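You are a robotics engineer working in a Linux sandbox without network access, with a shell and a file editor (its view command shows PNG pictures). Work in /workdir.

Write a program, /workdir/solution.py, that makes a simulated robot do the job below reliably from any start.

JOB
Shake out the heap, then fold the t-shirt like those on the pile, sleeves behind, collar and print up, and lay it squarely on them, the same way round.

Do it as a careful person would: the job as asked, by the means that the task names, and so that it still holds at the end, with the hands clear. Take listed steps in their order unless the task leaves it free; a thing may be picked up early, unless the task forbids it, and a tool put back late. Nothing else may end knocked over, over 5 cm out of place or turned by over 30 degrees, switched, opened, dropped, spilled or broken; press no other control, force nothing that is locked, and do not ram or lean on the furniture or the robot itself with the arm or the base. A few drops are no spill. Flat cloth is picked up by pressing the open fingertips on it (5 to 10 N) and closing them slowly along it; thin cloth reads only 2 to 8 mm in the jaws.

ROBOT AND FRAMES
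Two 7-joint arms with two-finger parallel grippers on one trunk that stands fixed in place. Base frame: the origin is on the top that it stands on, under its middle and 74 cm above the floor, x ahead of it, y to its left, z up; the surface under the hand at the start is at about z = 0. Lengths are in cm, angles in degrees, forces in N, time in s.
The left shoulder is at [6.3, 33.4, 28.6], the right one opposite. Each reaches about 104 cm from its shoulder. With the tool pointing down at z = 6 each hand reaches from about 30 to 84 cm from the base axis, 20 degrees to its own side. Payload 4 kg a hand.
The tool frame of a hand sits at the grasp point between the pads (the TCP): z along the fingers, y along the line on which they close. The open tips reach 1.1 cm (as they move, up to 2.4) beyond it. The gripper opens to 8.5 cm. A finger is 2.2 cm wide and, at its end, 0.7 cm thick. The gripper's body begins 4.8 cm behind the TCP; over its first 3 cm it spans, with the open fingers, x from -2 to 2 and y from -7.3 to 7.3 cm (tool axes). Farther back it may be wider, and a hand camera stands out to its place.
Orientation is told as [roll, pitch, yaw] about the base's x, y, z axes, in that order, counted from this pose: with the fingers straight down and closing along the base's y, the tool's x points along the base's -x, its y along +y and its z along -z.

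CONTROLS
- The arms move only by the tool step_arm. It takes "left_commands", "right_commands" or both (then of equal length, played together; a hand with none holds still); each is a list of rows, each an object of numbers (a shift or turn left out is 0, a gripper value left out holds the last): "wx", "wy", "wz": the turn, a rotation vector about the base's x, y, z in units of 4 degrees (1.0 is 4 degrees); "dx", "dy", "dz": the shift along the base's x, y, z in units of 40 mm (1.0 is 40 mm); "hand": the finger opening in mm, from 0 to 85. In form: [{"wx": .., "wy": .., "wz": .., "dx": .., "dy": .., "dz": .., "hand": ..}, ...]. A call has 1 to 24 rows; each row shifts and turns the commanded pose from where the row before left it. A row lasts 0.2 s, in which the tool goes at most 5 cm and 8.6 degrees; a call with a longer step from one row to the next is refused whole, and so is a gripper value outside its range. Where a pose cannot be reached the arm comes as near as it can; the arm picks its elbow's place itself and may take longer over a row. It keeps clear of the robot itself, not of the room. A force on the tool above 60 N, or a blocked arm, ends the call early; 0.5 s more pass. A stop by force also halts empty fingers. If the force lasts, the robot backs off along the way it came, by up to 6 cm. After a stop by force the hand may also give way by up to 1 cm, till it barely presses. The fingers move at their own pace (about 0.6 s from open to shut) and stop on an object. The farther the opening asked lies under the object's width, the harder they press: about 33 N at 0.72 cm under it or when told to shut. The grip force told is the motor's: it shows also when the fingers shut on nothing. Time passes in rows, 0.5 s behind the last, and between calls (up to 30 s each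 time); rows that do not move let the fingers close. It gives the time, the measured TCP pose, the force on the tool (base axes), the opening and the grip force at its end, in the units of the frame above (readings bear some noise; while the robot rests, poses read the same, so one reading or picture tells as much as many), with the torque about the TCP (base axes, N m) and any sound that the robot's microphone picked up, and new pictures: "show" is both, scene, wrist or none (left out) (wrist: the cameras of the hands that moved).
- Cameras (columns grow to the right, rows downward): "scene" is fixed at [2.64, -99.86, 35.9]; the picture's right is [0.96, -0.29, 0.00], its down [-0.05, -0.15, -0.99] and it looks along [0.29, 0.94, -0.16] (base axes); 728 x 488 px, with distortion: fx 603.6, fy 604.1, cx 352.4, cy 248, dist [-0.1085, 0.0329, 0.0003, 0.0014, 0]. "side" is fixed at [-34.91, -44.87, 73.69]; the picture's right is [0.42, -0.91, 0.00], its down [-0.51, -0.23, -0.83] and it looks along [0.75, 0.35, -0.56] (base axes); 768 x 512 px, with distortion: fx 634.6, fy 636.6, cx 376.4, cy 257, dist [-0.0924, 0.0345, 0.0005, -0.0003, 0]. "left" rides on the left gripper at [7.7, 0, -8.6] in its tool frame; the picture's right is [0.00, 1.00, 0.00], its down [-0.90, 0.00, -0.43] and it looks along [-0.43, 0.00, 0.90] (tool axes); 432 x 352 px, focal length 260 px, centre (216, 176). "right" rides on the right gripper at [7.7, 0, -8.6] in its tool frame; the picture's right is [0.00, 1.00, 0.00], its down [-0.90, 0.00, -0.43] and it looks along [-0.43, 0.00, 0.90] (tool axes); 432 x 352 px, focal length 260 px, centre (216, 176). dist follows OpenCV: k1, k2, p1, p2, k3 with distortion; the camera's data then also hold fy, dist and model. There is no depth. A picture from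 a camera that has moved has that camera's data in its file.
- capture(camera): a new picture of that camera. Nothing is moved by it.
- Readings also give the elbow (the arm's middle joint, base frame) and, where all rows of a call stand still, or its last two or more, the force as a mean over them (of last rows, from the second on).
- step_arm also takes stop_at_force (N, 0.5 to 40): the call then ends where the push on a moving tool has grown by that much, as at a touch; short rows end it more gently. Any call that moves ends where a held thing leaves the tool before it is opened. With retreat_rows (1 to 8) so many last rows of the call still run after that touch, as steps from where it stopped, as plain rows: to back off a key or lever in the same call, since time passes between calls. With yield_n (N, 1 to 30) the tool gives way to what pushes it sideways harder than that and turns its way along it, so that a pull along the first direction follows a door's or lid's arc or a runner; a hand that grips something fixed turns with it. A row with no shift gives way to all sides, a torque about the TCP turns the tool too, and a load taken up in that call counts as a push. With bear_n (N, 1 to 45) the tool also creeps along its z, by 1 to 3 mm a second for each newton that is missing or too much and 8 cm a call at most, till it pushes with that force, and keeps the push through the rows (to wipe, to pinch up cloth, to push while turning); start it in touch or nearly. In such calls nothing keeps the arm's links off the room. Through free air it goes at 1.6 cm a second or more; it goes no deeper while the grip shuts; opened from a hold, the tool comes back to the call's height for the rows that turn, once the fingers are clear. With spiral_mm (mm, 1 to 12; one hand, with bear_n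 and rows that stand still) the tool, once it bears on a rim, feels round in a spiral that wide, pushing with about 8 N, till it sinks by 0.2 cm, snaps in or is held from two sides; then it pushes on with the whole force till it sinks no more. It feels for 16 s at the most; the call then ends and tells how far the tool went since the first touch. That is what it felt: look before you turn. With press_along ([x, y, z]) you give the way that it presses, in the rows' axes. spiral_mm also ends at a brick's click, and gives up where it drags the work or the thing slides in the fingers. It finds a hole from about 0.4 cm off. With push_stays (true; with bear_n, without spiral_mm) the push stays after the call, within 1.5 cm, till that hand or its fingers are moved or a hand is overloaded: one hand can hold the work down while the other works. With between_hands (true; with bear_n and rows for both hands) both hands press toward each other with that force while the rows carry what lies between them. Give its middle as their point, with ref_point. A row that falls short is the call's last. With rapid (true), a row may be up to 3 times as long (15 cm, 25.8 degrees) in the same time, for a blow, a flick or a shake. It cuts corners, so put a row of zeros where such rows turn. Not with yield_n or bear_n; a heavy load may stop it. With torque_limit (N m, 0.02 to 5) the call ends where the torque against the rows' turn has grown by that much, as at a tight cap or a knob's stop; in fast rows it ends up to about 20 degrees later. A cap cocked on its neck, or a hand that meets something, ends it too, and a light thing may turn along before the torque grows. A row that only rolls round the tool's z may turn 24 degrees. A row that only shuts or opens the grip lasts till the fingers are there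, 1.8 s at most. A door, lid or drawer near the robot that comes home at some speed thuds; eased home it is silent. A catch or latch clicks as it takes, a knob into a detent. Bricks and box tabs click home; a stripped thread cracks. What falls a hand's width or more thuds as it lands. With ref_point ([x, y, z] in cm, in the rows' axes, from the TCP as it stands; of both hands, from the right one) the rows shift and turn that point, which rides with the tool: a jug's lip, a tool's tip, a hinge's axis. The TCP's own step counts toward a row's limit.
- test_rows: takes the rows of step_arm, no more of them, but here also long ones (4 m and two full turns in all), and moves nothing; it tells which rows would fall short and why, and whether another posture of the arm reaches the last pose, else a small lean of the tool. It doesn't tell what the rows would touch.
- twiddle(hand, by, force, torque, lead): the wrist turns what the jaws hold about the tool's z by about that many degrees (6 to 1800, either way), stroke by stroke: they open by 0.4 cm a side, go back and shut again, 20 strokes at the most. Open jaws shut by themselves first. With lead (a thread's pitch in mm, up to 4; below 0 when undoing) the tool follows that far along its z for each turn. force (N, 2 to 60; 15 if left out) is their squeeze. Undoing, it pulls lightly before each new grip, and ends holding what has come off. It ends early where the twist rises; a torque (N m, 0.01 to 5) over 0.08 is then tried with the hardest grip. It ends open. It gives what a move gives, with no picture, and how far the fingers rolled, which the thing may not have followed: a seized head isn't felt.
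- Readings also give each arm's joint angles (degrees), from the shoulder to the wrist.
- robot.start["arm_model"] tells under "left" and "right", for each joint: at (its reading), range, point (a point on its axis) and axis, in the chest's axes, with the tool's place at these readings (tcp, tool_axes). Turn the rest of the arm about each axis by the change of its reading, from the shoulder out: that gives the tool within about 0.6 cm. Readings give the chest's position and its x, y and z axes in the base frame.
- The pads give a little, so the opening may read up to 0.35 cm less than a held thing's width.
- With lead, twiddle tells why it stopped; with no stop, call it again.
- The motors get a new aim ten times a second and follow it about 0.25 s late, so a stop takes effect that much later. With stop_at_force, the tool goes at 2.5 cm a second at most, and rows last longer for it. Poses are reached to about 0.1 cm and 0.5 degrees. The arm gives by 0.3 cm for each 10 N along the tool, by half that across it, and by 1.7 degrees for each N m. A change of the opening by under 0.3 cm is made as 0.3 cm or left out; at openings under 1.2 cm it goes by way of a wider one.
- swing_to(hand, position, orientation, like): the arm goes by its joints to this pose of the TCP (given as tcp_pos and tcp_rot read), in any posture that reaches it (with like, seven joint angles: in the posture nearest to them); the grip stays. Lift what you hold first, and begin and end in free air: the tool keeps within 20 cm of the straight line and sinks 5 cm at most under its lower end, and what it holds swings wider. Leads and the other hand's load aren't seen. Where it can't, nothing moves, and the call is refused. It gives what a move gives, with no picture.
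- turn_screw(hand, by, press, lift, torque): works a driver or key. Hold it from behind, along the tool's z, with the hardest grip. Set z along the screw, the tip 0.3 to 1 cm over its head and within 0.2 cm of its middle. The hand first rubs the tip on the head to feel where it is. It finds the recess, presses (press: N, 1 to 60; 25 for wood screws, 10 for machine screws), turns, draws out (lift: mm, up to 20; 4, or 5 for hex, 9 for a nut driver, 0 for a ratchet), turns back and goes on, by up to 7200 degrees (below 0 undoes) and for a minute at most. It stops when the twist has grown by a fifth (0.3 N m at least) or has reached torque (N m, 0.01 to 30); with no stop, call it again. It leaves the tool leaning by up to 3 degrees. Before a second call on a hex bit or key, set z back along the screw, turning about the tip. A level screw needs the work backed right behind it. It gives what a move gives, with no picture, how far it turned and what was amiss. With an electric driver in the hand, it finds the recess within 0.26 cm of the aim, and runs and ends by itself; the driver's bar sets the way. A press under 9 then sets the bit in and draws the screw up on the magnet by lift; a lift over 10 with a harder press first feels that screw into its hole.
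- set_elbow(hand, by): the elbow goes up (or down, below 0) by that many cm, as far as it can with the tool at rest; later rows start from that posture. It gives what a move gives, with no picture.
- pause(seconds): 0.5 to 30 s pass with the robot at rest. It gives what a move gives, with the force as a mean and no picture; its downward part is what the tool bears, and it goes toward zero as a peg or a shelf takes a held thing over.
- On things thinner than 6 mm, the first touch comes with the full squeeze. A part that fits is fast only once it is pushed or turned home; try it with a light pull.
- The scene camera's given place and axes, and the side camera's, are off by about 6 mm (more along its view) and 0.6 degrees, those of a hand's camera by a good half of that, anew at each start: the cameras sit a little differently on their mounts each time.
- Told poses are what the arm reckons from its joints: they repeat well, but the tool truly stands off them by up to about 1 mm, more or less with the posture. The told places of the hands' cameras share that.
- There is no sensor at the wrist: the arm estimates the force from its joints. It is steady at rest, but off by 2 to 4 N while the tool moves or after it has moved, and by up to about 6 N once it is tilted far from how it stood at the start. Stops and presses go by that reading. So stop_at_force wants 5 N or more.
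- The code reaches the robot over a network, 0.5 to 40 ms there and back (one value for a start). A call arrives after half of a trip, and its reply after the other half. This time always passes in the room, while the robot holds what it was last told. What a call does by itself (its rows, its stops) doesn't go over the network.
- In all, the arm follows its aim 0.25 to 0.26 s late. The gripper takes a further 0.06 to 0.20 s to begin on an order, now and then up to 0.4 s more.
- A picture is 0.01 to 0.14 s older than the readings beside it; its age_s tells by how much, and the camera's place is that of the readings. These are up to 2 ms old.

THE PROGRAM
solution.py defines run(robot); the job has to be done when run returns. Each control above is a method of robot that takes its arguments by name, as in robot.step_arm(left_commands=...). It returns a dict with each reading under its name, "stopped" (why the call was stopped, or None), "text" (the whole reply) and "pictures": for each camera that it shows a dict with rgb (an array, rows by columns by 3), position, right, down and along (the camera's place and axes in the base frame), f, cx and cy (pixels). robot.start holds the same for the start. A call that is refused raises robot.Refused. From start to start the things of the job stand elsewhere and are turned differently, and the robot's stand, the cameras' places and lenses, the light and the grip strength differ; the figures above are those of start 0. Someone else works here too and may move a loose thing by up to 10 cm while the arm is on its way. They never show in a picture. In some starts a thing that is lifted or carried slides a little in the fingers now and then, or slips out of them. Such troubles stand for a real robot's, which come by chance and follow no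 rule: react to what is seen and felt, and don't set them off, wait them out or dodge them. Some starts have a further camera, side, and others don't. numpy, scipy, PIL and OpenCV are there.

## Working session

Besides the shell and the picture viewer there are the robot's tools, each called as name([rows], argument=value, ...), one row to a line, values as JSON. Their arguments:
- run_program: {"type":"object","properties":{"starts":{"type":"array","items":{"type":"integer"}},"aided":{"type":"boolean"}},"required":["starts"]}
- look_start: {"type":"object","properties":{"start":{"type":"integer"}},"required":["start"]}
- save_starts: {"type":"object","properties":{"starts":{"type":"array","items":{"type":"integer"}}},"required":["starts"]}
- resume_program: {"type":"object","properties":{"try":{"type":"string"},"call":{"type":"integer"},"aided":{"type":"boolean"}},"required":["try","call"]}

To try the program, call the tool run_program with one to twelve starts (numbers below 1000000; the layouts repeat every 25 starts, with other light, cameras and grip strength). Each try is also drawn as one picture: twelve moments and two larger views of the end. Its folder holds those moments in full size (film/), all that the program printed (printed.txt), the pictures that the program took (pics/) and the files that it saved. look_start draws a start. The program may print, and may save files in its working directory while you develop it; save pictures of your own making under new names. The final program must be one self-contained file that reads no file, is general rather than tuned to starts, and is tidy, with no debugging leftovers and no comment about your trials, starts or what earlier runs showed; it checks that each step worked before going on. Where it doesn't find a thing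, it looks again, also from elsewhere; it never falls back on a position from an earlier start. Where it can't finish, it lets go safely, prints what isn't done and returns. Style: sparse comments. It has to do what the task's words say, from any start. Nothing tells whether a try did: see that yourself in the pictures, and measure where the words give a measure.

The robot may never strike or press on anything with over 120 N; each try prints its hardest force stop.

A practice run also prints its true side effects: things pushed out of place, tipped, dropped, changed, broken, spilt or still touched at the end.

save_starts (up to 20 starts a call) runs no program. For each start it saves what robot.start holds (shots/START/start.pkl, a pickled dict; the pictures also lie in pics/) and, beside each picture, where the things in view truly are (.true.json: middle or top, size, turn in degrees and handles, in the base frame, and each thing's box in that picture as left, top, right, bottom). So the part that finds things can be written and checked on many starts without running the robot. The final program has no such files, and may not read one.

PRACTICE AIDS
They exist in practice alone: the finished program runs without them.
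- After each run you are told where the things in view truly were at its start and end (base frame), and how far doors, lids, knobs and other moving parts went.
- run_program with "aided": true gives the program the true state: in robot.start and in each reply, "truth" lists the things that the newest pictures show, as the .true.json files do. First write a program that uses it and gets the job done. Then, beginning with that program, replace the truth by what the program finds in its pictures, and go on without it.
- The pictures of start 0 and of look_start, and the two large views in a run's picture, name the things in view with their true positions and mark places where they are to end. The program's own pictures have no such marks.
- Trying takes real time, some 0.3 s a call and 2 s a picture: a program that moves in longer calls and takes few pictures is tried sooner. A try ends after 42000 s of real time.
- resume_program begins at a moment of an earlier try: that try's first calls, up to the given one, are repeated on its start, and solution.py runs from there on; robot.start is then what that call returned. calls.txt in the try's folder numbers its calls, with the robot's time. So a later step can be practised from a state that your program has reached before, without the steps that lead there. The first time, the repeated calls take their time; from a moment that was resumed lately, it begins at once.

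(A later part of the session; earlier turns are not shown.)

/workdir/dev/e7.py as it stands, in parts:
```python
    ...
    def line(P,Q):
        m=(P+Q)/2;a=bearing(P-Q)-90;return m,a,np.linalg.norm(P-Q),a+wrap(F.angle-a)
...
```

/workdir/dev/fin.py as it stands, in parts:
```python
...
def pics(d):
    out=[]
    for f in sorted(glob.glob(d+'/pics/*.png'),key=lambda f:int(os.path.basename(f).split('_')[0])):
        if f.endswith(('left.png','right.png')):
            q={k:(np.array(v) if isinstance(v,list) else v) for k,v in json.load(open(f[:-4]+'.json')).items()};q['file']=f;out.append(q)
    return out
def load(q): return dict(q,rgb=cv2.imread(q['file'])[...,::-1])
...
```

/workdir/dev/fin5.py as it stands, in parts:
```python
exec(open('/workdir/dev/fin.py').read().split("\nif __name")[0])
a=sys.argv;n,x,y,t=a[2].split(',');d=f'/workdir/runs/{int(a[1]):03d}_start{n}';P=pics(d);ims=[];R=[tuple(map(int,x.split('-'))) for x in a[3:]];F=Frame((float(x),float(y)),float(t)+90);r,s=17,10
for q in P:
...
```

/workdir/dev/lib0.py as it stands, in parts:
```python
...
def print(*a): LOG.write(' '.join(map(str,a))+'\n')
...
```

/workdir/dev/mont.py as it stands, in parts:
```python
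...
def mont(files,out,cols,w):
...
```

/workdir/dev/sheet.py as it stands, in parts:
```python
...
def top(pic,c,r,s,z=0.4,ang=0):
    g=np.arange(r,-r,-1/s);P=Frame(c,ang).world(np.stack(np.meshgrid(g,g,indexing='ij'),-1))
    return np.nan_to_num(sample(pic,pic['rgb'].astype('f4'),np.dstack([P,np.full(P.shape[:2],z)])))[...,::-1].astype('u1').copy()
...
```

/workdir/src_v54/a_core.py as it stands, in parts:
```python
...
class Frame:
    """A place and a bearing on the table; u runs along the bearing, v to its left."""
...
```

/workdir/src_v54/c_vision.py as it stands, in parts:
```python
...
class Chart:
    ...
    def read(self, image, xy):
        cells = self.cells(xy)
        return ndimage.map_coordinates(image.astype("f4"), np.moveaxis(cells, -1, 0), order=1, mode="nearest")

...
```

run_program(starts=[977,980,981,987,988,989,990,991,992,994,995,996])

```text
start 977: the program ran to its end; ended at 1131 s after 509 calls; force stops 0; side effects: none; picture: runs/054_start977/film.png
truly, at the start (base frame, cm): rumpled teal t-shirt middle [13.8, 12.1, 3.2], its own corners (two of the hem, then the upper outer ends) [[9.0, 18.5, 0.1], [13.7, 12.9, 0.1], [8.3, 2.6, 0.1], [17.2, 21.0, 0.1]], the middle of its top edge [16.6, 3.9, 0.5], 21% lying open
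truly, at the end (base frame, cm): rumpled teal t-shirt middle [-24.0, -11.8, 6.1], its own corners (two of the hem, then the upper outer ends) [[-17.2, -14.1, 5.9], [-18.7, -16.9, 5.6], [-19.2, -18.3, 6.0], [-15.7, -8.0, 5.8]], the middle of its top edge [-14.0, -16.7, 4.8], 28% lying open; folded teal t-shirt middle [-23.3, -12.5, 3.6], turned -111.0 degrees; folded teal t-shirt middle [-23.4, -12.2, 1.5], turned -113.0 degrees; shirt board middle [-23.4, -12.1, 0.3], turned -112.0 degrees

start 980: the program ran to its end; ended at 531 s after 240 calls; force stops 0; side effects: none; picture: runs/054_start980/film.png
truly, at the start (base frame, cm): rumpled teal t-shirt middle [16.9, -5.3, 3.2], its own corners (two of the hem, then the upper outer ends) [[9.1, -6.8, 0.1], [16.2, -5.1, 0.1], [23.0, -14.6, 0.1], [10.5, 1.6, 0.1]], the middle of its top edge [25.5, -6.6, 0.5], 21% lying open; folded teal t-shirt middle [17.4, -57.1, 3.6], turned -77.0 degrees; folded teal t-shirt middle [17.3, -56.1, 1.5], turned -80.0 degrees; shirt board middle [17.0, -56.8, 0.3], turned -79.0 degrees; puzzle piece middle [47.2, 0.0, 82.8], turned 0.0 degrees
truly, at the end (base frame, cm): rumpled teal t-shirt middle [16.7, -56.7, 6.1], its own corners (two of the hem, then the upper outer ends) [[23.4, -53.5, 6.1], [22.8, -54.1, 5.9], [22.2, -59.8, 6.3], [18.8, -48.8, 5.9]], the middle of its top edge [28.8, -54.7, 4.7], 29% lying open; folded teal t-shirt middle [17.4, -57.1, 3.6], turned -77.0 degrees; folded teal t-shirt middle [17.3, -56.1, 1.5], turned -80.0 degrees; shirt board middle [17.0, -56.8, 0.3], turned -79.0 degrees

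start 981: the program ran to its end; ended at 407 s after 189 calls; force stops 0; side effects: none; picture: runs/054_start981/film.png
truly, at the start (base frame, cm): rumpled teal t-shirt middle [17.0, -13.3, 3.2], its own corners (two of the hem, then the upper outer ends) [[9.1, -13.4, 0.1], [16.4, -12.9, 0.1], [21.6, -23.4, 0.1], [11.8, -5.4, 0.1]], the middle of its top edge [25.3, -15.9, 0.5], 21% lying open; puzzle piece middle [47.2, 0.0, 82.8], turned 0.0 degrees
truly, at the end (base frame, cm): rumpled teal t-shirt middle [15.3, -56.2, 6.2], its own corners (two of the hem, then the upper outer ends) [[23.1, -55.9, 5.6], [22.8, -57.6, 5.7], [16.2, -61.2, 5.6], [19.6, -54.3, 6.6]], the middle of its top edge [25.1, -60.7, 4.8], 27% lying open; folded teal t-shirt middle [16.0, -56.3, 3.6], turned -103.0 degrees; folded teal t-shirt middle [15.9, -56.2, 1.5], turned -106.0 degrees; shirt board middle [15.8, -56.0, 0.3], turned -105.0 degrees

start 987: the program ran to its end; ended at 452 s after 210 calls; force stops 0; side effects: none; picture: runs/054_start987/film.png
truly, at the start (base frame, cm): rumpled teal t-shirt middle [12.7, 14.4, 3.2], its own corners (two of the hem, then the upper outer ends) [[5.3, 17.2, 0.1], [12.3, 15.0, 0.1], [13.3, 3.3, 0.1], [10.8, 23.6, 0.1]], the middle of its top edge [19.5, 8.9, 0.5], 20% lying open
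truly, at the end (base frame, cm): rumpled teal t-shirt middle [-18.4, -13.0, 6.1], its own corners (two of the hem, then the upper outer ends) [[-14.2, -17.3, 6.1], [-16.0, -19.5, 5.4], [-20.6, -17.7, 6.4], [-13.1, -12.7, 6.7]], the middle of its top edge [-12.4, -23.6, 4.8], 28% lying open; folded teal t-shirt middle [-17.6, -14.1, 3.6], turned -148.0 degrees; folded teal t-shirt middle [-17.7, -14.0, 1.5], turned -150.0 degrees; shirt board middle [-17.5, -13.8, 0.3], turned -149.0 degrees

start 988: the program ran to its end; ended at 1243 s after 577 calls; force stops 0; side effects: none; picture: runs/054_start988/film.png
truly, at the start (base frame, cm): rumpled teal t-shirt middle [13.9, -9.2, 3.2], its own corners (two of the hem, then the upper outer ends) [[9.2, -15.6, 0.1], [13.2, -9.5, 0.1], [24.7, -11.7, 0.1], [4.5, -8.6, 0.1]], the middle of its top edge [21.0, -4.2, 0.5], 21% lying open; folded teal t-shirt middle [37.0, -39.0, 3.6], turned -43.0 degrees; folded teal t-shirt middle [36.6, -38.8, 1.5], turned -46.0 degrees; shirt board middle [36.6, -39.0, 0.3], turned -45.0 degrees
truly, at the end (base frame, cm): rumpled teal t-shirt middle [35.8, -39.9, 6.2], its own corners (two of the hem, then the upper outer ends) [[41.1, -31.5, 5.6], [43.6, -33.4, 6.5], [42.3, -43.2, 5.8], [28.7, -38.8, 6.4]], the middle of its top edge [43.9, -32.3, 6.1], 25% lying open; folded teal t-shirt middle [37.0, -39.0, 3.6], turned -43.0 degrees; folded teal t-shirt middle [36.6, -38.8, 1.5], turned -46.0 degrees; shirt board middle [36.6, -39.0, 0.3], turned -45.0 degrees

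start 989: the program ran to its end; ended at 418 s after 191 calls; force stops 0; side effects: none; picture: runs/054_start989/film.png
truly, at the start (base frame, cm): rumpled teal t-shirt middle [26.1, -9.4, 3.2], its own corners (two of the hem, then the upper outer ends) [[18.2, -8.8, 0.1], [25.5, -9.0, 0.1], [29.6, -19.9, 0.1], [21.8, -1.0, 0.1]], the middle of its top edge [34.1, -12.9, 0.5], 21% lying open; folded teal t-shirt middle [13.1, -56.4, 3.6], turned -76.0 degrees
truly, at the end (base frame, cm): rumpled teal t-shirt middle [11.2, -57.3, 6.0], its own corners (two of the hem, then the upper outer ends) [[18.5, -55.4, 5.9], [18.3, -58.7, 5.8], [14.9, -63.4, 5.7], [15.6, -54.0, 6.5]], the middle of its top edge [21.8, -55.0, 4.8], 27% lying open; folded teal t-shirt middle [13.1, -56.4, 3.6], turned -76.0 degrees; folded teal t-shirt middle [13.0, -55.5, 1.5], turned -79.0 degrees; shirt board middle [12.8, -56.2, 0.3], turned -77.0 degrees

start 990: the program ran to its end; ended at 692 s after 329 calls; force stops 0; side effects: none; picture: runs/054_start990/film.png
truly, at the start (base frame, cm): rumpled teal t-shirt middle [6.2, -18.6, 3.2], its own corners (two of the hem, then the upper outer ends) [[1.7, -25.2, 0.1], [5.5, -19.0, 0.1], [17.0, -20.8, 0.1], [-3.3, -18.3, 0.1]], the middle of its top edge [13.1, -13.4, 0.5], 20% lying open; folded teal t-shirt middle [38.8, -49.6, 3.6], turned -42.0 degrees; folded teal t-shirt middle [38.4, -49.3, 1.5], turned -44.0 degrees; shirt board middle [38.3, -49.6, 0.3], turned -43.0 degrees
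truly, at the end (base frame, cm): rumpled teal t-shirt middle [37.2, -51.4, 6.1], its own corners (two of the hem, then the upper outer ends) [[39.6, -47.8, 6.9], [41.9, -50.9, 6.8], [45.3, -51.1, 5.9], [37.8, -47.6, 5.8]], the middle of its top edge [46.1, -44.0, 4.8], 27% lying open; folded teal t-shirt middle [38.8, -49.6, 3.6], turned -42.0 degrees; folded teal t-shirt middle [38.4, -49.3, 1.5], turned -44.0 degrees; shirt board middle [38.3, -49.6, 0.3], turned -43.0 degrees

start 991: the program ran to its end; ended at 372 s after 171 calls; force stops 0; side effects: none; picture: runs/054_start991/film.png
truly, at the start (base frame, cm): rumpled teal t-shirt middle [16.1, -14.7, 3.2], its own corners (two of the hem, then the upper outer ends) [[9.4, -19.0, 0.1], [15.3, -14.8, 0.1], [25.2, -21.0, 0.1], [7.5, -10.7, 0.1]], the middle of its top edge [24.5, -12.7, 0.5], 21% lying open; folded teal t-shirt middle [38.3, -40.2, 3.6], turned -40.0 degrees; folded teal t-shirt middle [37.9, -39.7, 1.5], turned -43.0 degrees; shirt board middle [37.8, -40.2, 0.3], turned -41.0 degrees
truly, at the end (base frame, cm): rumpled teal t-shirt middle [37.4, -40.9, 6.2], its own corners (two of the hem, then the upper outer ends) [[43.6, -35.0, 6.5], [45.2, -34.7, 5.4], [42.1, -43.8, 6.4], [36.0, -36.3, 6.3]], the middle of its top edge [44.3, -33.5, 5.3], 25% lying open; folded teal t-shirt middle [38.3, -40.2, 3.6], turned -40.0 degrees; folded teal t-shirt middle [37.9, -39.7, 1.5], turned -43.0 degrees; shirt board middle [37.8, -40.2, 0.3], turned -41.0 degrees

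start 992: the program ran to its end; ended at 351 s after 168 calls; force stops 0; side effects: none; picture: runs/054_start992/film.png
truly, at the start (base frame, cm): rumpled teal t-shirt middle [19.7, -21.1, 3.2], its own corners (two of the hem, then the upper outer ends) [[13.8, -26.4, 0.1], [19.0, -21.3, 0.1], [29.7, -25.9, 0.1], [10.7, -18.5, 0.1]], the middle of its top edge [27.8, -17.8, 0.5], 21% lying open; folded teal t-shirt middle [42.3, -55.2, 3.6], turned -69.0 degrees; folded teal t-shirt middle [41.6, -54.7, 1.5], turned -72.0 degrees; shirt board middle [42.0, -55.0, 0.3], turned -70.0 degrees
truly, at the end (base frame, cm): rumpled teal t-shirt middle [40.4, -56.2, 6.1], its own corners (two of the hem, then the upper outer ends) [[46.0, -55.3, 5.8], [46.8, -56.8, 6.0], [45.4, -60.7, 5.7], [46.5, -51.9, 5.0]], the middle of its top edge [50.8, -51.3, 4.8], 28% lying open; folded teal t-shirt middle [42.2, -55.6, 3.6], turned -69.0 degrees; folded teal t-shirt middle [41.4, -55.1, 1.5], turned -72.0 degrees; shirt board middle [41.9, -55.1, 0.3], turned -70.0 degrees

start 994: the program ran to its end; ended at 1218 s after 539 calls; force stops 0; side effects: none; picture: runs/054_start994/film.png
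truly, at the start (base frame, cm): rumpled teal t-shirt middle [14.0, 6.4, 3.2], its own corners (two of the hem, then the upper outer ends) [[8.0, 11.6, 0.1], [13.8, 7.1, 0.1], [10.6, -4.1, 0.1], [15.5, 15.7, 0.1]], the middle of its top edge [18.4, -1.1, 0.5], 21% lying open
truly, at the end (base frame, cm): rumpled teal t-shirt middle [-20.7, -17.6, 6.0], its own corners (two of the hem, then the upper outer ends) [[-16.6, -22.1, 6.2], [-17.6, -24.7, 6.2], [-22.2, -24.7, 5.7], [-12.7, -21.4, 4.8]], the middle of its top edge [-16.1, -28.6, 4.7], 30% lying open; folded teal t-shirt middle [-20.8, -18.4, 3.6], turned -154.0 degrees; folded teal t-shirt middle [-20.6, -17.9, 1.5], turned -156.0 degrees; shirt board middle [-20.7, -18.0, 0.3], turned -155.0 degrees

start 995: the program ran to its end; ended at 532 s after 229 calls; force stops 0; side effects: none; picture: runs/054_start995/film.png
truly, at the start (base frame, cm): rumpled teal t-shirt middle [14.2, 4.9, 3.2], its own corners (two of the hem, then the upper outer ends) [[7.6, 9.3, 0.1], [13.8, 5.6, 0.1], [12.1, -6.0, 0.1], [14.5, 14.3, 0.1]], the middle of its top edge [19.4, -2.1, 0.5], 20% lying open
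truly, at the end (base frame, cm): rumpled teal t-shirt middle [-20.0, -15.3, 6.1], its own corners (two of the hem, then the upper outer ends) [[-17.6, -22.6, 6.0], [-18.2, -25.1, 5.3], [-28.8, -17.7, 5.4], [-14.3, -17.4, 5.5]], the middle of its top edge [-17.0, -26.2, 4.8], 28% lying open; folded teal t-shirt middle [-19.6, -16.9, 3.6], turned -157.0 degrees; folded teal t-shirt middle [-19.2, -16.2, 1.5], turned -159.0 degrees; shirt board middle [-19.4, -16.5, 0.3], turned -158.0 degrees

start 996: the program ran to its end; ended at 426 s after 199 calls; force stops 0; side effects: none; picture: runs/054_start996/film.png
truly, at the start (base frame, cm): rumpled teal t-shirt middle [19.7, 14.4, 3.2], its own corners (two of the hem, then the upper outer ends) [[14.9, 20.7, 0.1], [19.6, 15.2, 0.1], [14.4, 4.7, 0.1], [22.9, 23.3, 0.1]], the middle of its top edge [22.7, 6.2, 0.5], 21% lying open
truly, at the end (base frame, cm): rumpled teal t-shirt middle [-18.3, -14.0, 6.0], its own corners (two of the hem, then the upper outer ends) [[-11.2, -13.6, 5.0], [-11.8, -16.0, 5.8], [-16.0, -17.7, 6.4], [-12.1, -9.2, 6.3]], the middle of its top edge [-7.9, -18.7, 4.8], 29% lying open; folded teal t-shirt middle [-17.4, -15.7, 3.6], turned -111.0 degrees; folded teal t-shirt middle [-17.6, -15.4, 1.5], turned -113.0 degrees; shirt board middle [-17.6, -15.3, 0.3], turned -112.0 degrees
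```

```bash
cd /workdir && echo "977,-23.3,-12.5,-111 980,17.4,-57.1,-77 981,16,-56.3,-103 987,-17.6,-14.1,-148 988,37,-39,-43 989,13.1,-56.4,-76 990,38.8,-49.6,-42 991,38.3,-40.2,-40 992,42.2,-55.6,-69 994,-20.8,-18.4,-154 995,-19.6,-16.9,-157 996,-17.4,-15.7,-111" > dev/p54.txt; cat runs/054_*/printed.txt | head; python3 dev/fin2.py 54 $(cat dev/p54.txt); python3 dev/fin.py 54 $(cut -d' ' -f7-12 dev/p54.txt); cp dev/a.png dev/b.png;  python3 dev/fin.py 54 $(cut -d' ' -f1-6 dev/p54.txt)
```

```text
977 bare [10.3  9.4 11.4  8.6] after [10.9 10.8 11.3  9. ] over [ 0.6  1.4 -0.1  0.4] size [21.7 18. ] [22.2 19.8]
980 bare [10.7  9.5 11.5  8.8] after [12.2  9.8 11.5  9.6] over [1.5 0.3 0.  0.8] size [22.2 18.3] [23.7 19.4]
981 bare [10.6  9.  11.4  9. ] after [11.5  9.  11.4 10.6] over [0.9 0.  0.  1.6] size [22. 18.] [22.9 19.6]
987 bare [10.8  9.2 11.5  8.9] after [12.   9.2 12.1  9.3] over [1.2 0.  0.6 0.4] size [22.3 18.1] [24.1 18.5]
988 bare [11.   8.8 11.2  9. ] after [16.   9.1 11.2 15.9] over [5.  0.3 0.  6.9] size [22.2 17.8] [27.2 25. ]
989 bare [10.5  9.2 11.4  9.1] after [10.5  9.5 12.1  9.7] over [0.  0.3 0.7 0.6] size [21.9 18.3] [22.6 19.2]
990 bare [11.3  8.8 11.6  9.5] after [11.3  8.8 13.6 10.3] over [0.  0.  2.  0.8] size [22.9 18.3] [24.9 19.1]
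991 bare [10.7  9.  11.7  8.9] after [10.7  9.7 11.7  9.5] over [0.  0.7 0.  0.6] size [22.4 17.9] [22.4 19.2]
992 bare [10.1  8.9 11.8  9. ] after [10.5  9.9 13.   9.1] over [0.4 1.  1.2 0.1] size [21.9 17.9] [23.5 19. ]
994 bare [10.5  9.2 11.5  9. ] after [11.9  9.7 11.6 10.5] over [1.4 0.5 0.1 1.5] size [22.  18.2] [23.5 20.2]
995 bare [10.8  9.  11.8  9.2] after [10.7 10.3 11.8  9.8] over [-0.1  1.3  0.   0.6] size [22.6 18.2] [22.5 20.1]
996 bare [11.   9.  11.2  8.4] after [11.5 10.5 11.6  8.4] over [0.5 1.5 0.4 0. ] size [22.2 17.4] [23.1 18.9]
```

View /workdir/dev/a.png

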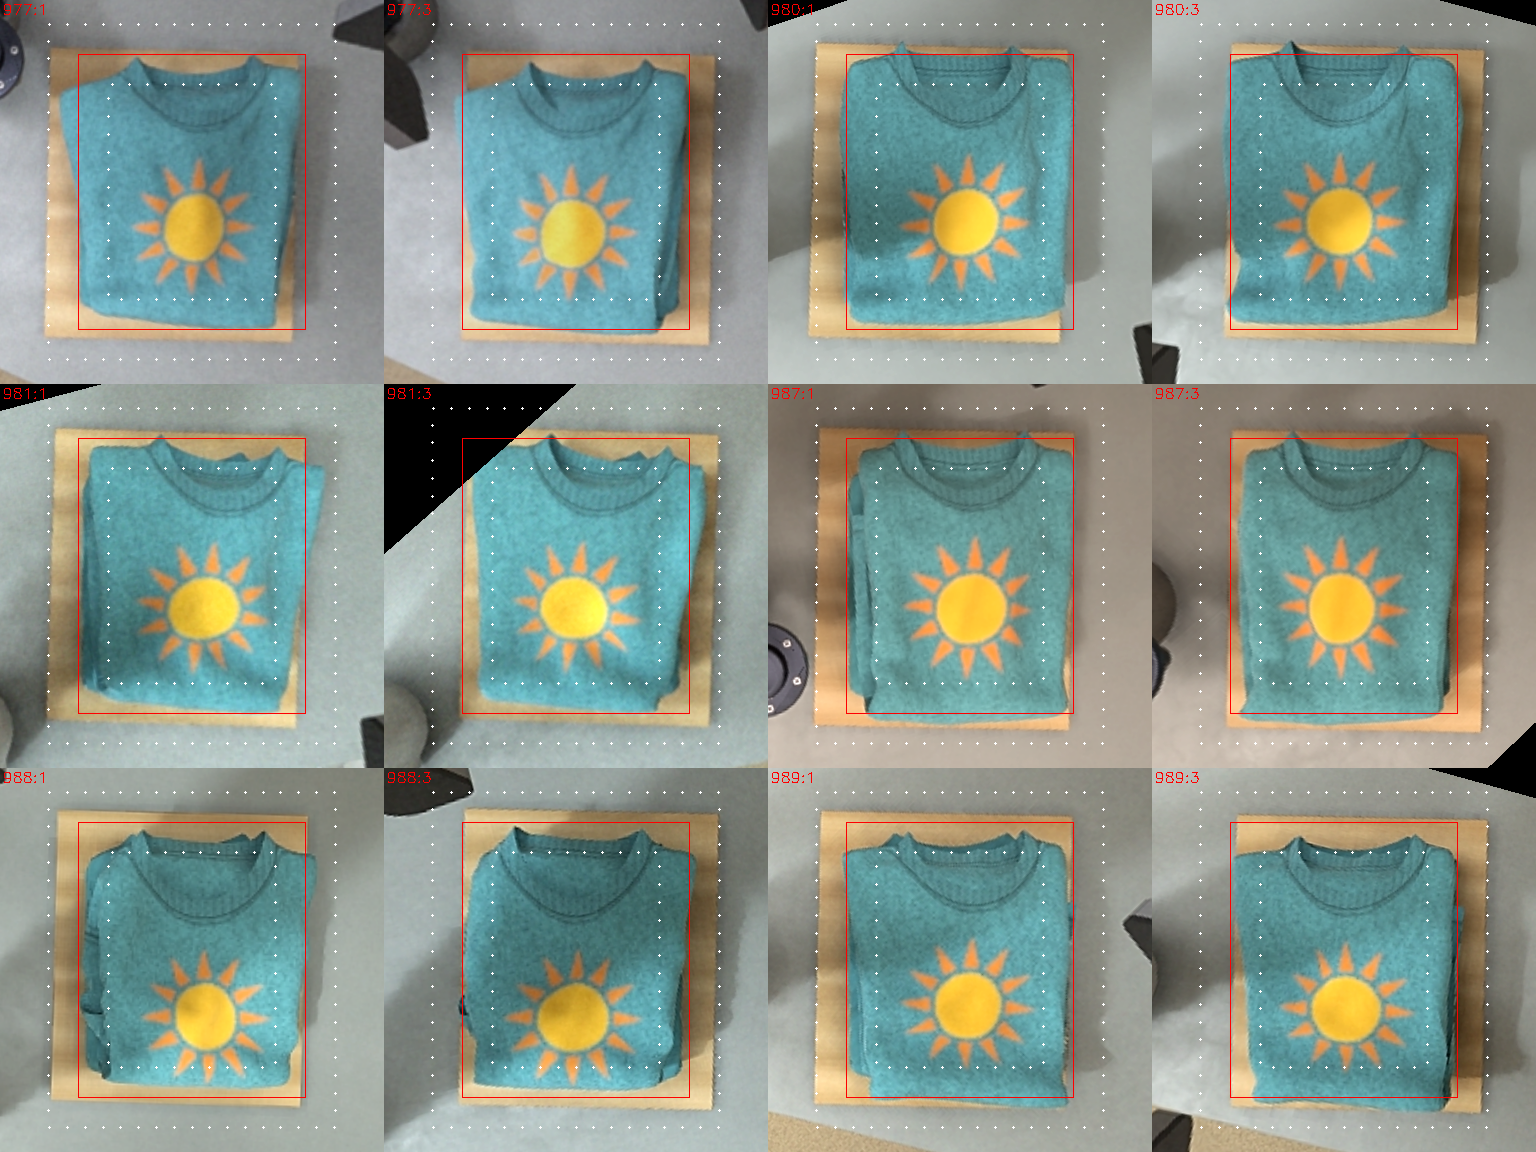

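View /workdir/dev/b.png

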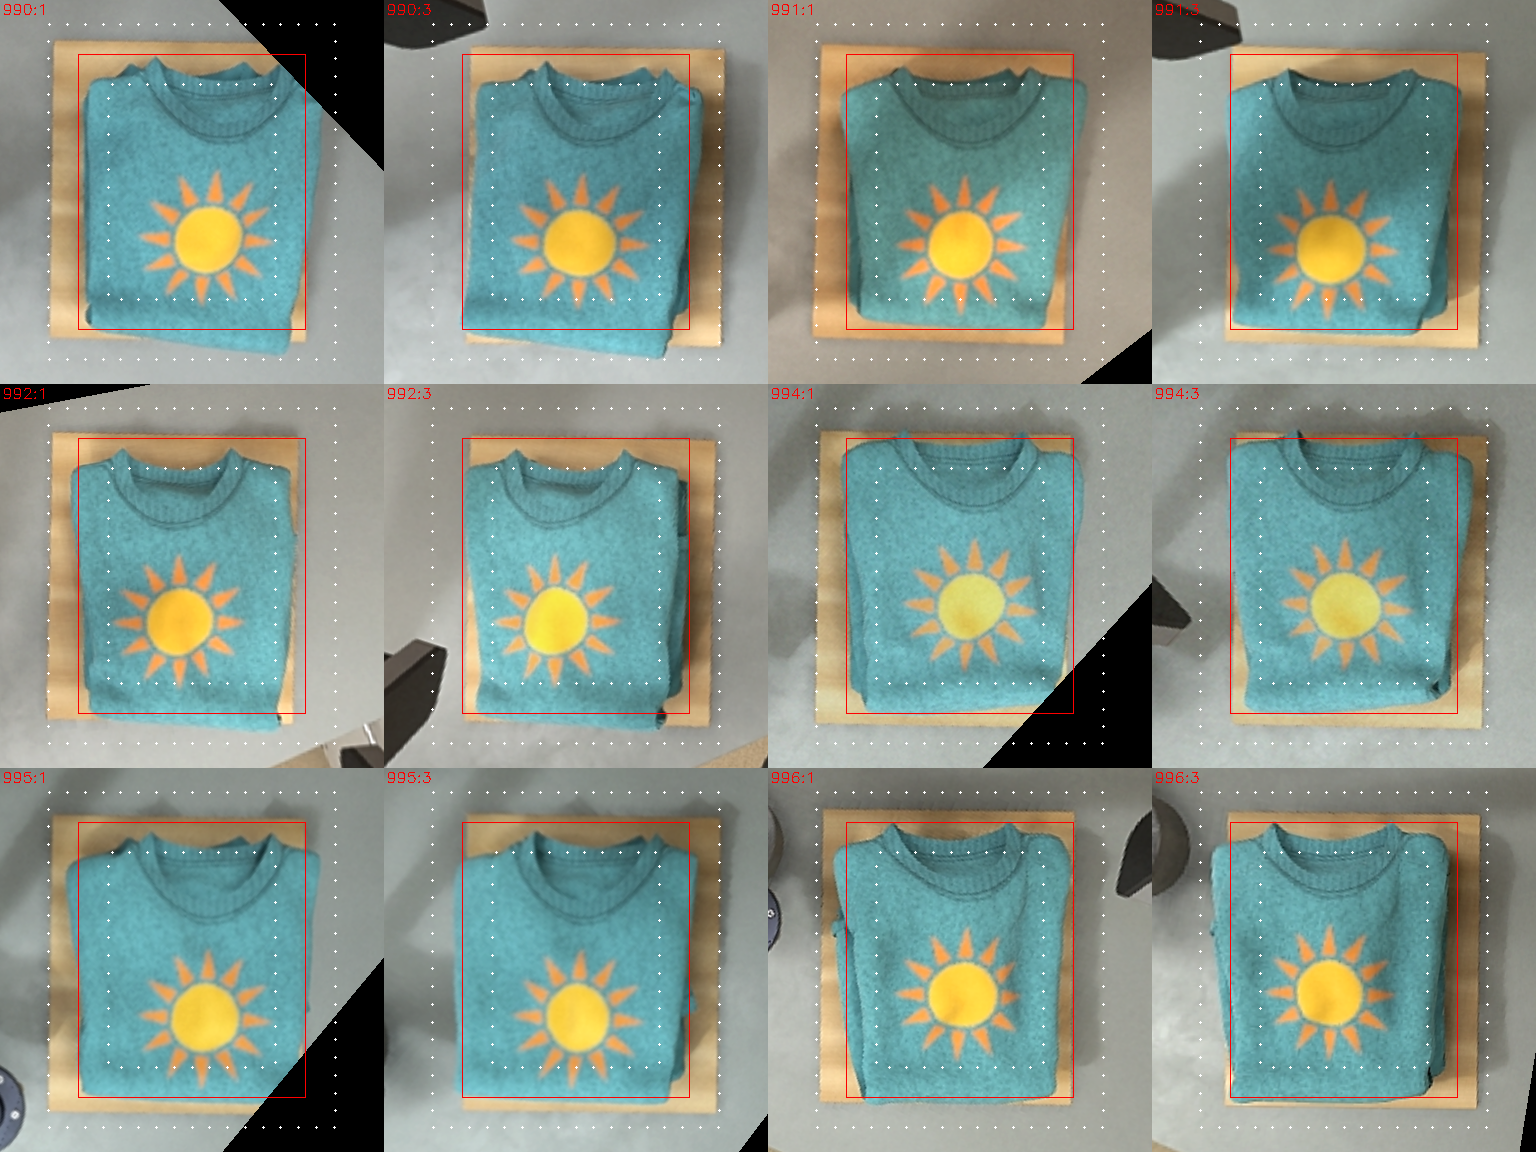

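```bash
cd /workdir && cat dev/fin3.py dev/fin5.py; cat > dev/fin9.py <<'E'
exec(open('/workdir/dev/fin.py').read().split("\nif __name")[0])
a=sys.argv;ims=[];r,s=14,14
for item in a[2:]:
    n,x,y,t=item.split(',');P=pics(f'/workdir/runs/{int(a[1]):03d}_start{n}');F=Frame((float(x),float(y)),float(t)+90)
    for k in range(4):
        im=top(load(P[k-4]),F.centre,r,s,6.0,F.angle);im=np.clip(im*(230/max(np.percentile(im,97),1)),0,255).astype('u1')
        for c in range(2*r): cv2.line(im,(c*s,2*r*s-6),(c*s,2*r*s),(0,0,255),1)
        cv2.putText(im,f'{n}:{k}',(2,14),0,.5,(0,0,255),1);ims.append(im)
mont(ims,'/workdir/dev/a.png',4,ims[0].shape[1])
E
python3 dev/fin9.py 54 988,37,-39,-43 990,38.8,-49.6,-42 977,-23.3,-12.5,-111
```

```text
# fin3.py RUN start [from to]: every look from high up, seen from above
exec(open('/workdir/dev/fin.py').read().split("\nif __name")[0])
a=sys.argv;d=f'/workdir/runs/{int(a[1]):03d}_start{a[2]}';P=pics(d);ims=[];r,s=30,2.9
for i,q in enumerate(P):
    if q['position'][2]<32 or (i+1<len(P) and P[i+1]['position'][2]>32): continue
    p=q['position']+(q['along']-.22*q['down'])*q['position'][2]/-(q['along']-.22*q['down'])[2]
    im=top(load(q),p[:2],r,s);im=np.clip(im*(205/max(np.percentile(im,97),1)),0,255).astype('u1')
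    cv2.putText(im,f"{len(ims)} #{os.path.basename(q['file']).split('_')[0]} {p[0]:.0f},{p[1]:.0f}",(2,11),0,.38,(0,0,255),1);ims.append(im)
mont(ims,'/workdir/dev/a.png',9,ims[0].shape[1])
exec(open('/workdir/dev/fin.py').read().split("\nif __name")[0])
a=sys.argv;n,x,y,t=a[2].split(',');d=f'/workdir/runs/{int(a[1]):03d}_start{n}';P=pics(d);ims=[];R=[tuple(map(int,x.split('-'))) for x in a[3:]];F=Frame((float(x),float(y)),float(t)+90);r,s=17,10
for q in P:
    n=int(os.path.basename(q['file']).split('_')[0])
    if not any(lo<=n<=hi for lo,hi in R): continue
    im=top(load(q),F.centre,r,s,5.5,F.angle);im=np.clip(im*(205/max(np.percentile(im,97),1)),0,255).astype('u1')
    px=lambda uv:((r-np.atleast_2d(uv)[:,::-1])*s).astype('i4');cv2.polylines(im,[px(mirrored([(-11.45,9.45),(11.45,9.45)]))],True,(0,0,255),1)
    cv2.putText(im,f"#{n}",(2,11),0,.4,(0,0,255),1);ims.append(im)
mont(ims,'/workdir/dev/a.png',4,ims[0].shape[1])
```

View /workdir/dev/a.png

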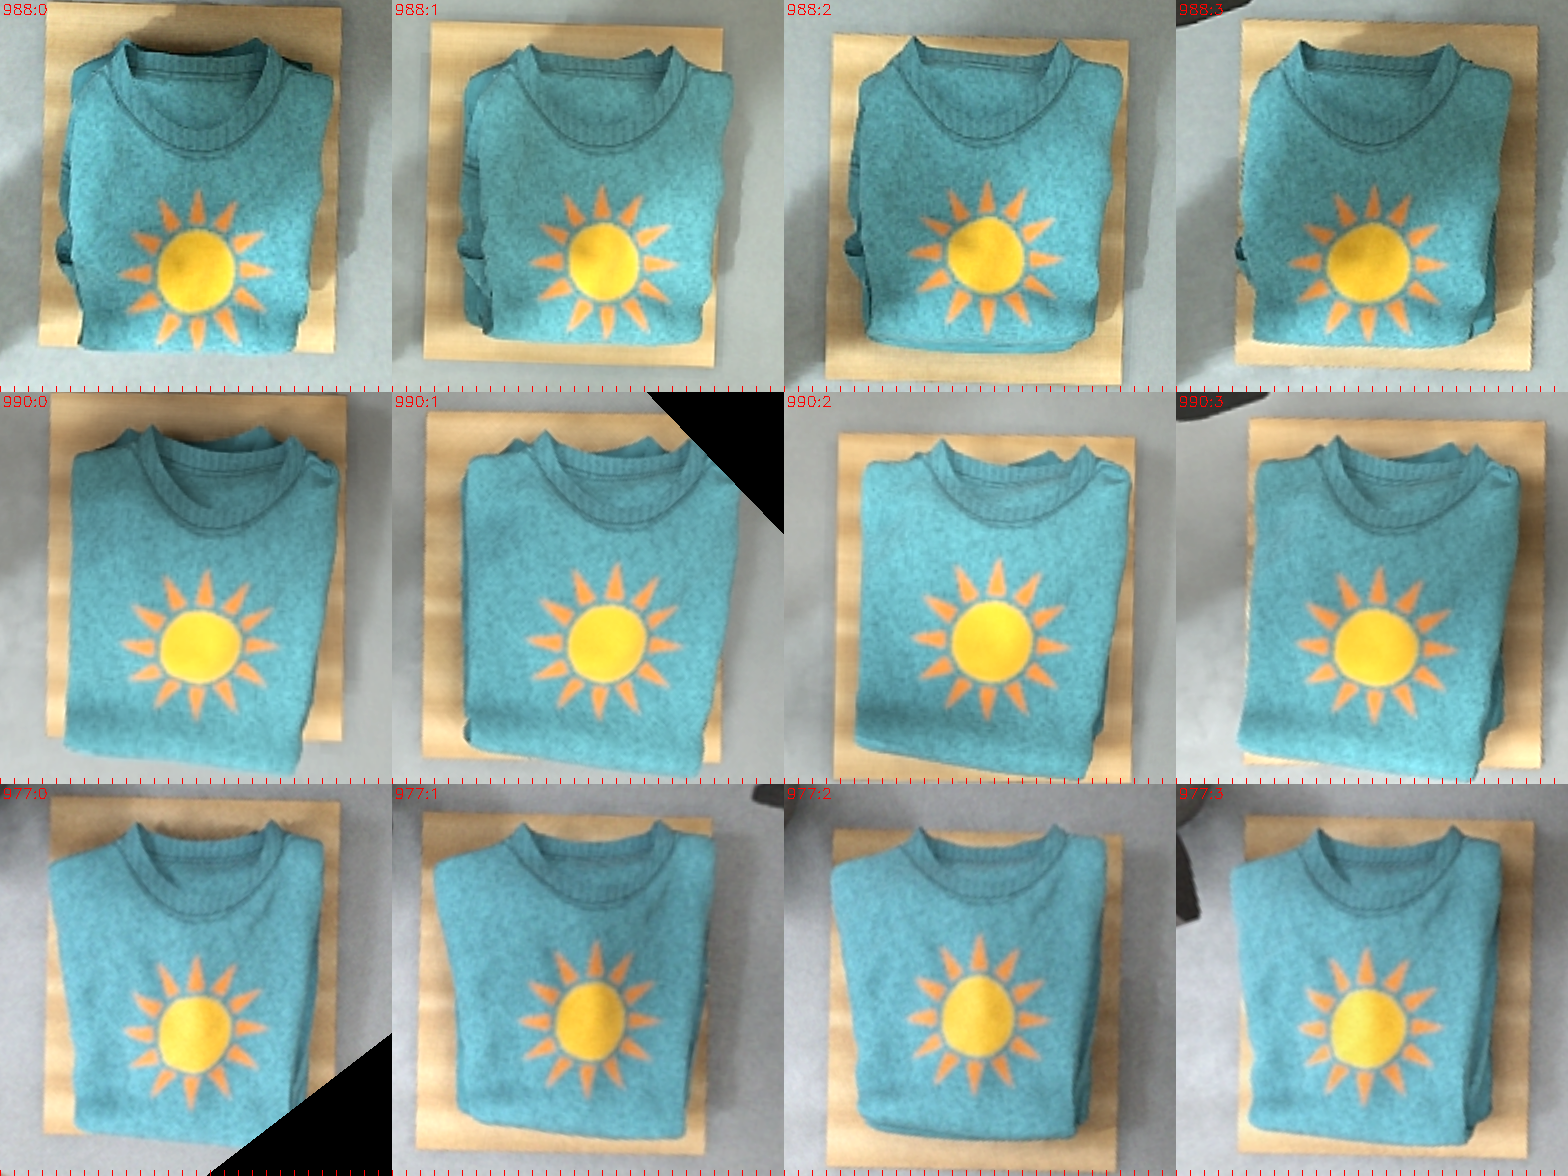

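```bash
cd /workdir && for n in 977 988 990 994; do python3 dev/fin3.py 54 $n; cp dev/a.png dev/h$n.png; done; python3 - <<'E'
import cv2,numpy as np
f=lambda ns:np.vstack([np.pad(cv2.imread(f'/workdir/dev/h{n}.png'),((0,10),(0,0),(0,0))) for n in ns])
cv2.imwrite('/workdir/dev/a.png',f([977,990]));cv2.imwrite('/workdir/dev/b.png',f([988,994]))
E
head -5 runs/054_start977/calls.txt; cat runs/054_*/calls.txt | awk '{$1="";$2="";$3="";print}' | cut -c1-50 | sort | uniq -c | sort -rn | head
```

```text
1 4.5 s swing_to
2 4.6 s capture
3 4.7 s capture
4 4.8 s capture
5 4.8 s capture
   1951    step_arm
    729    capture
    429    swing_to
    410    pause
     18    test_rows
     12    set_elbow
```

View /workdir/dev/a.png

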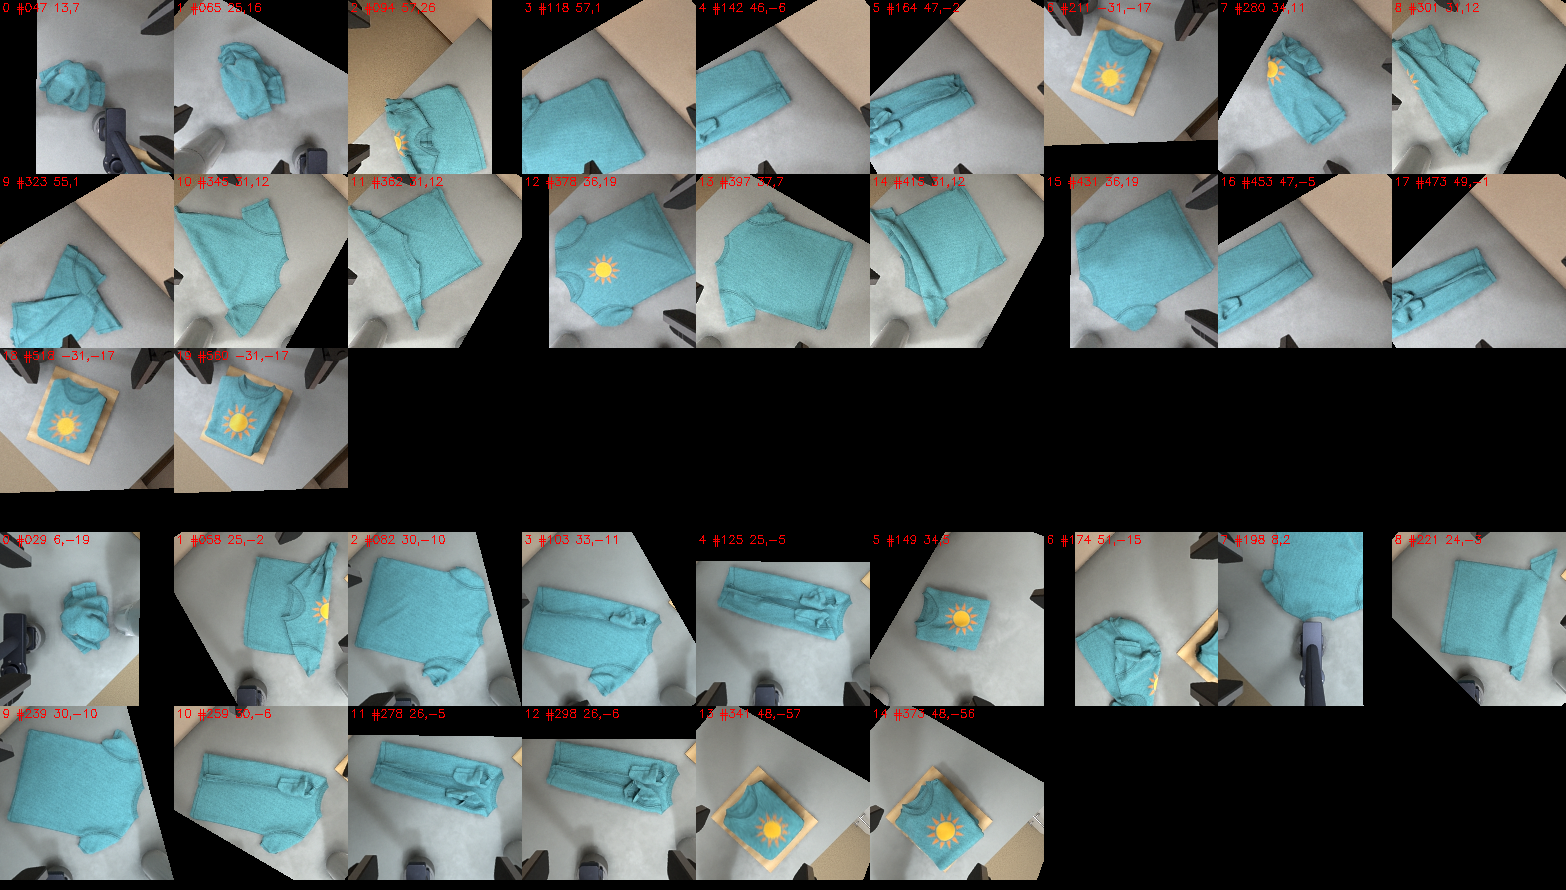

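View /workdir/dev/b.png

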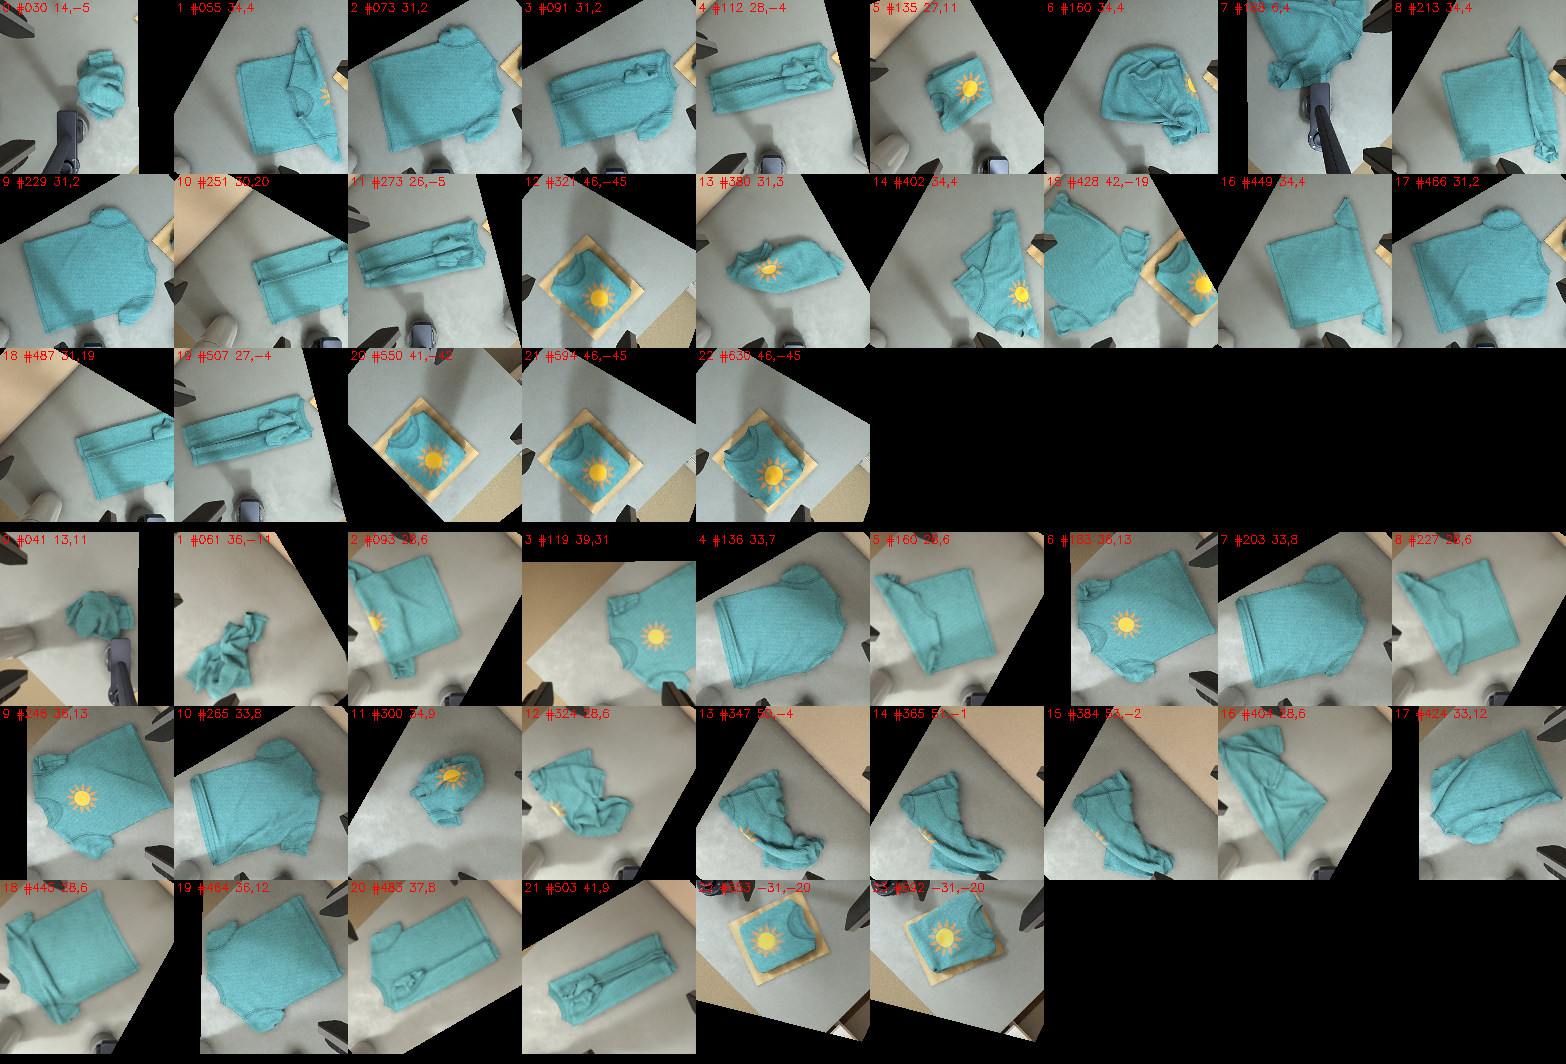

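```bash
cd /workdir && cmp solution.py final_v54.py && echo same; grep -nE "^import|^from|open\(|pickle|truth|imwrite|print\(" solution.py; grep -niE "#.*(trial|start [0-9]|run [0-9]|earlier run|debug)" solution.py; python3 -c "import solution; print(callable(solution.run))"
```

```text
same
2:import contextlib
3:import functools
4:import itertools
6:import cv2
7:import numpy as np
8:from scipy import linalg, ndimage, optimize
9:from scipy.spatial import distance
10:from scipy.spatial.transform import Rotation
1907:    print("Not done: the shirt is not folded and on the pile.", *troubles[-1:])
True
```

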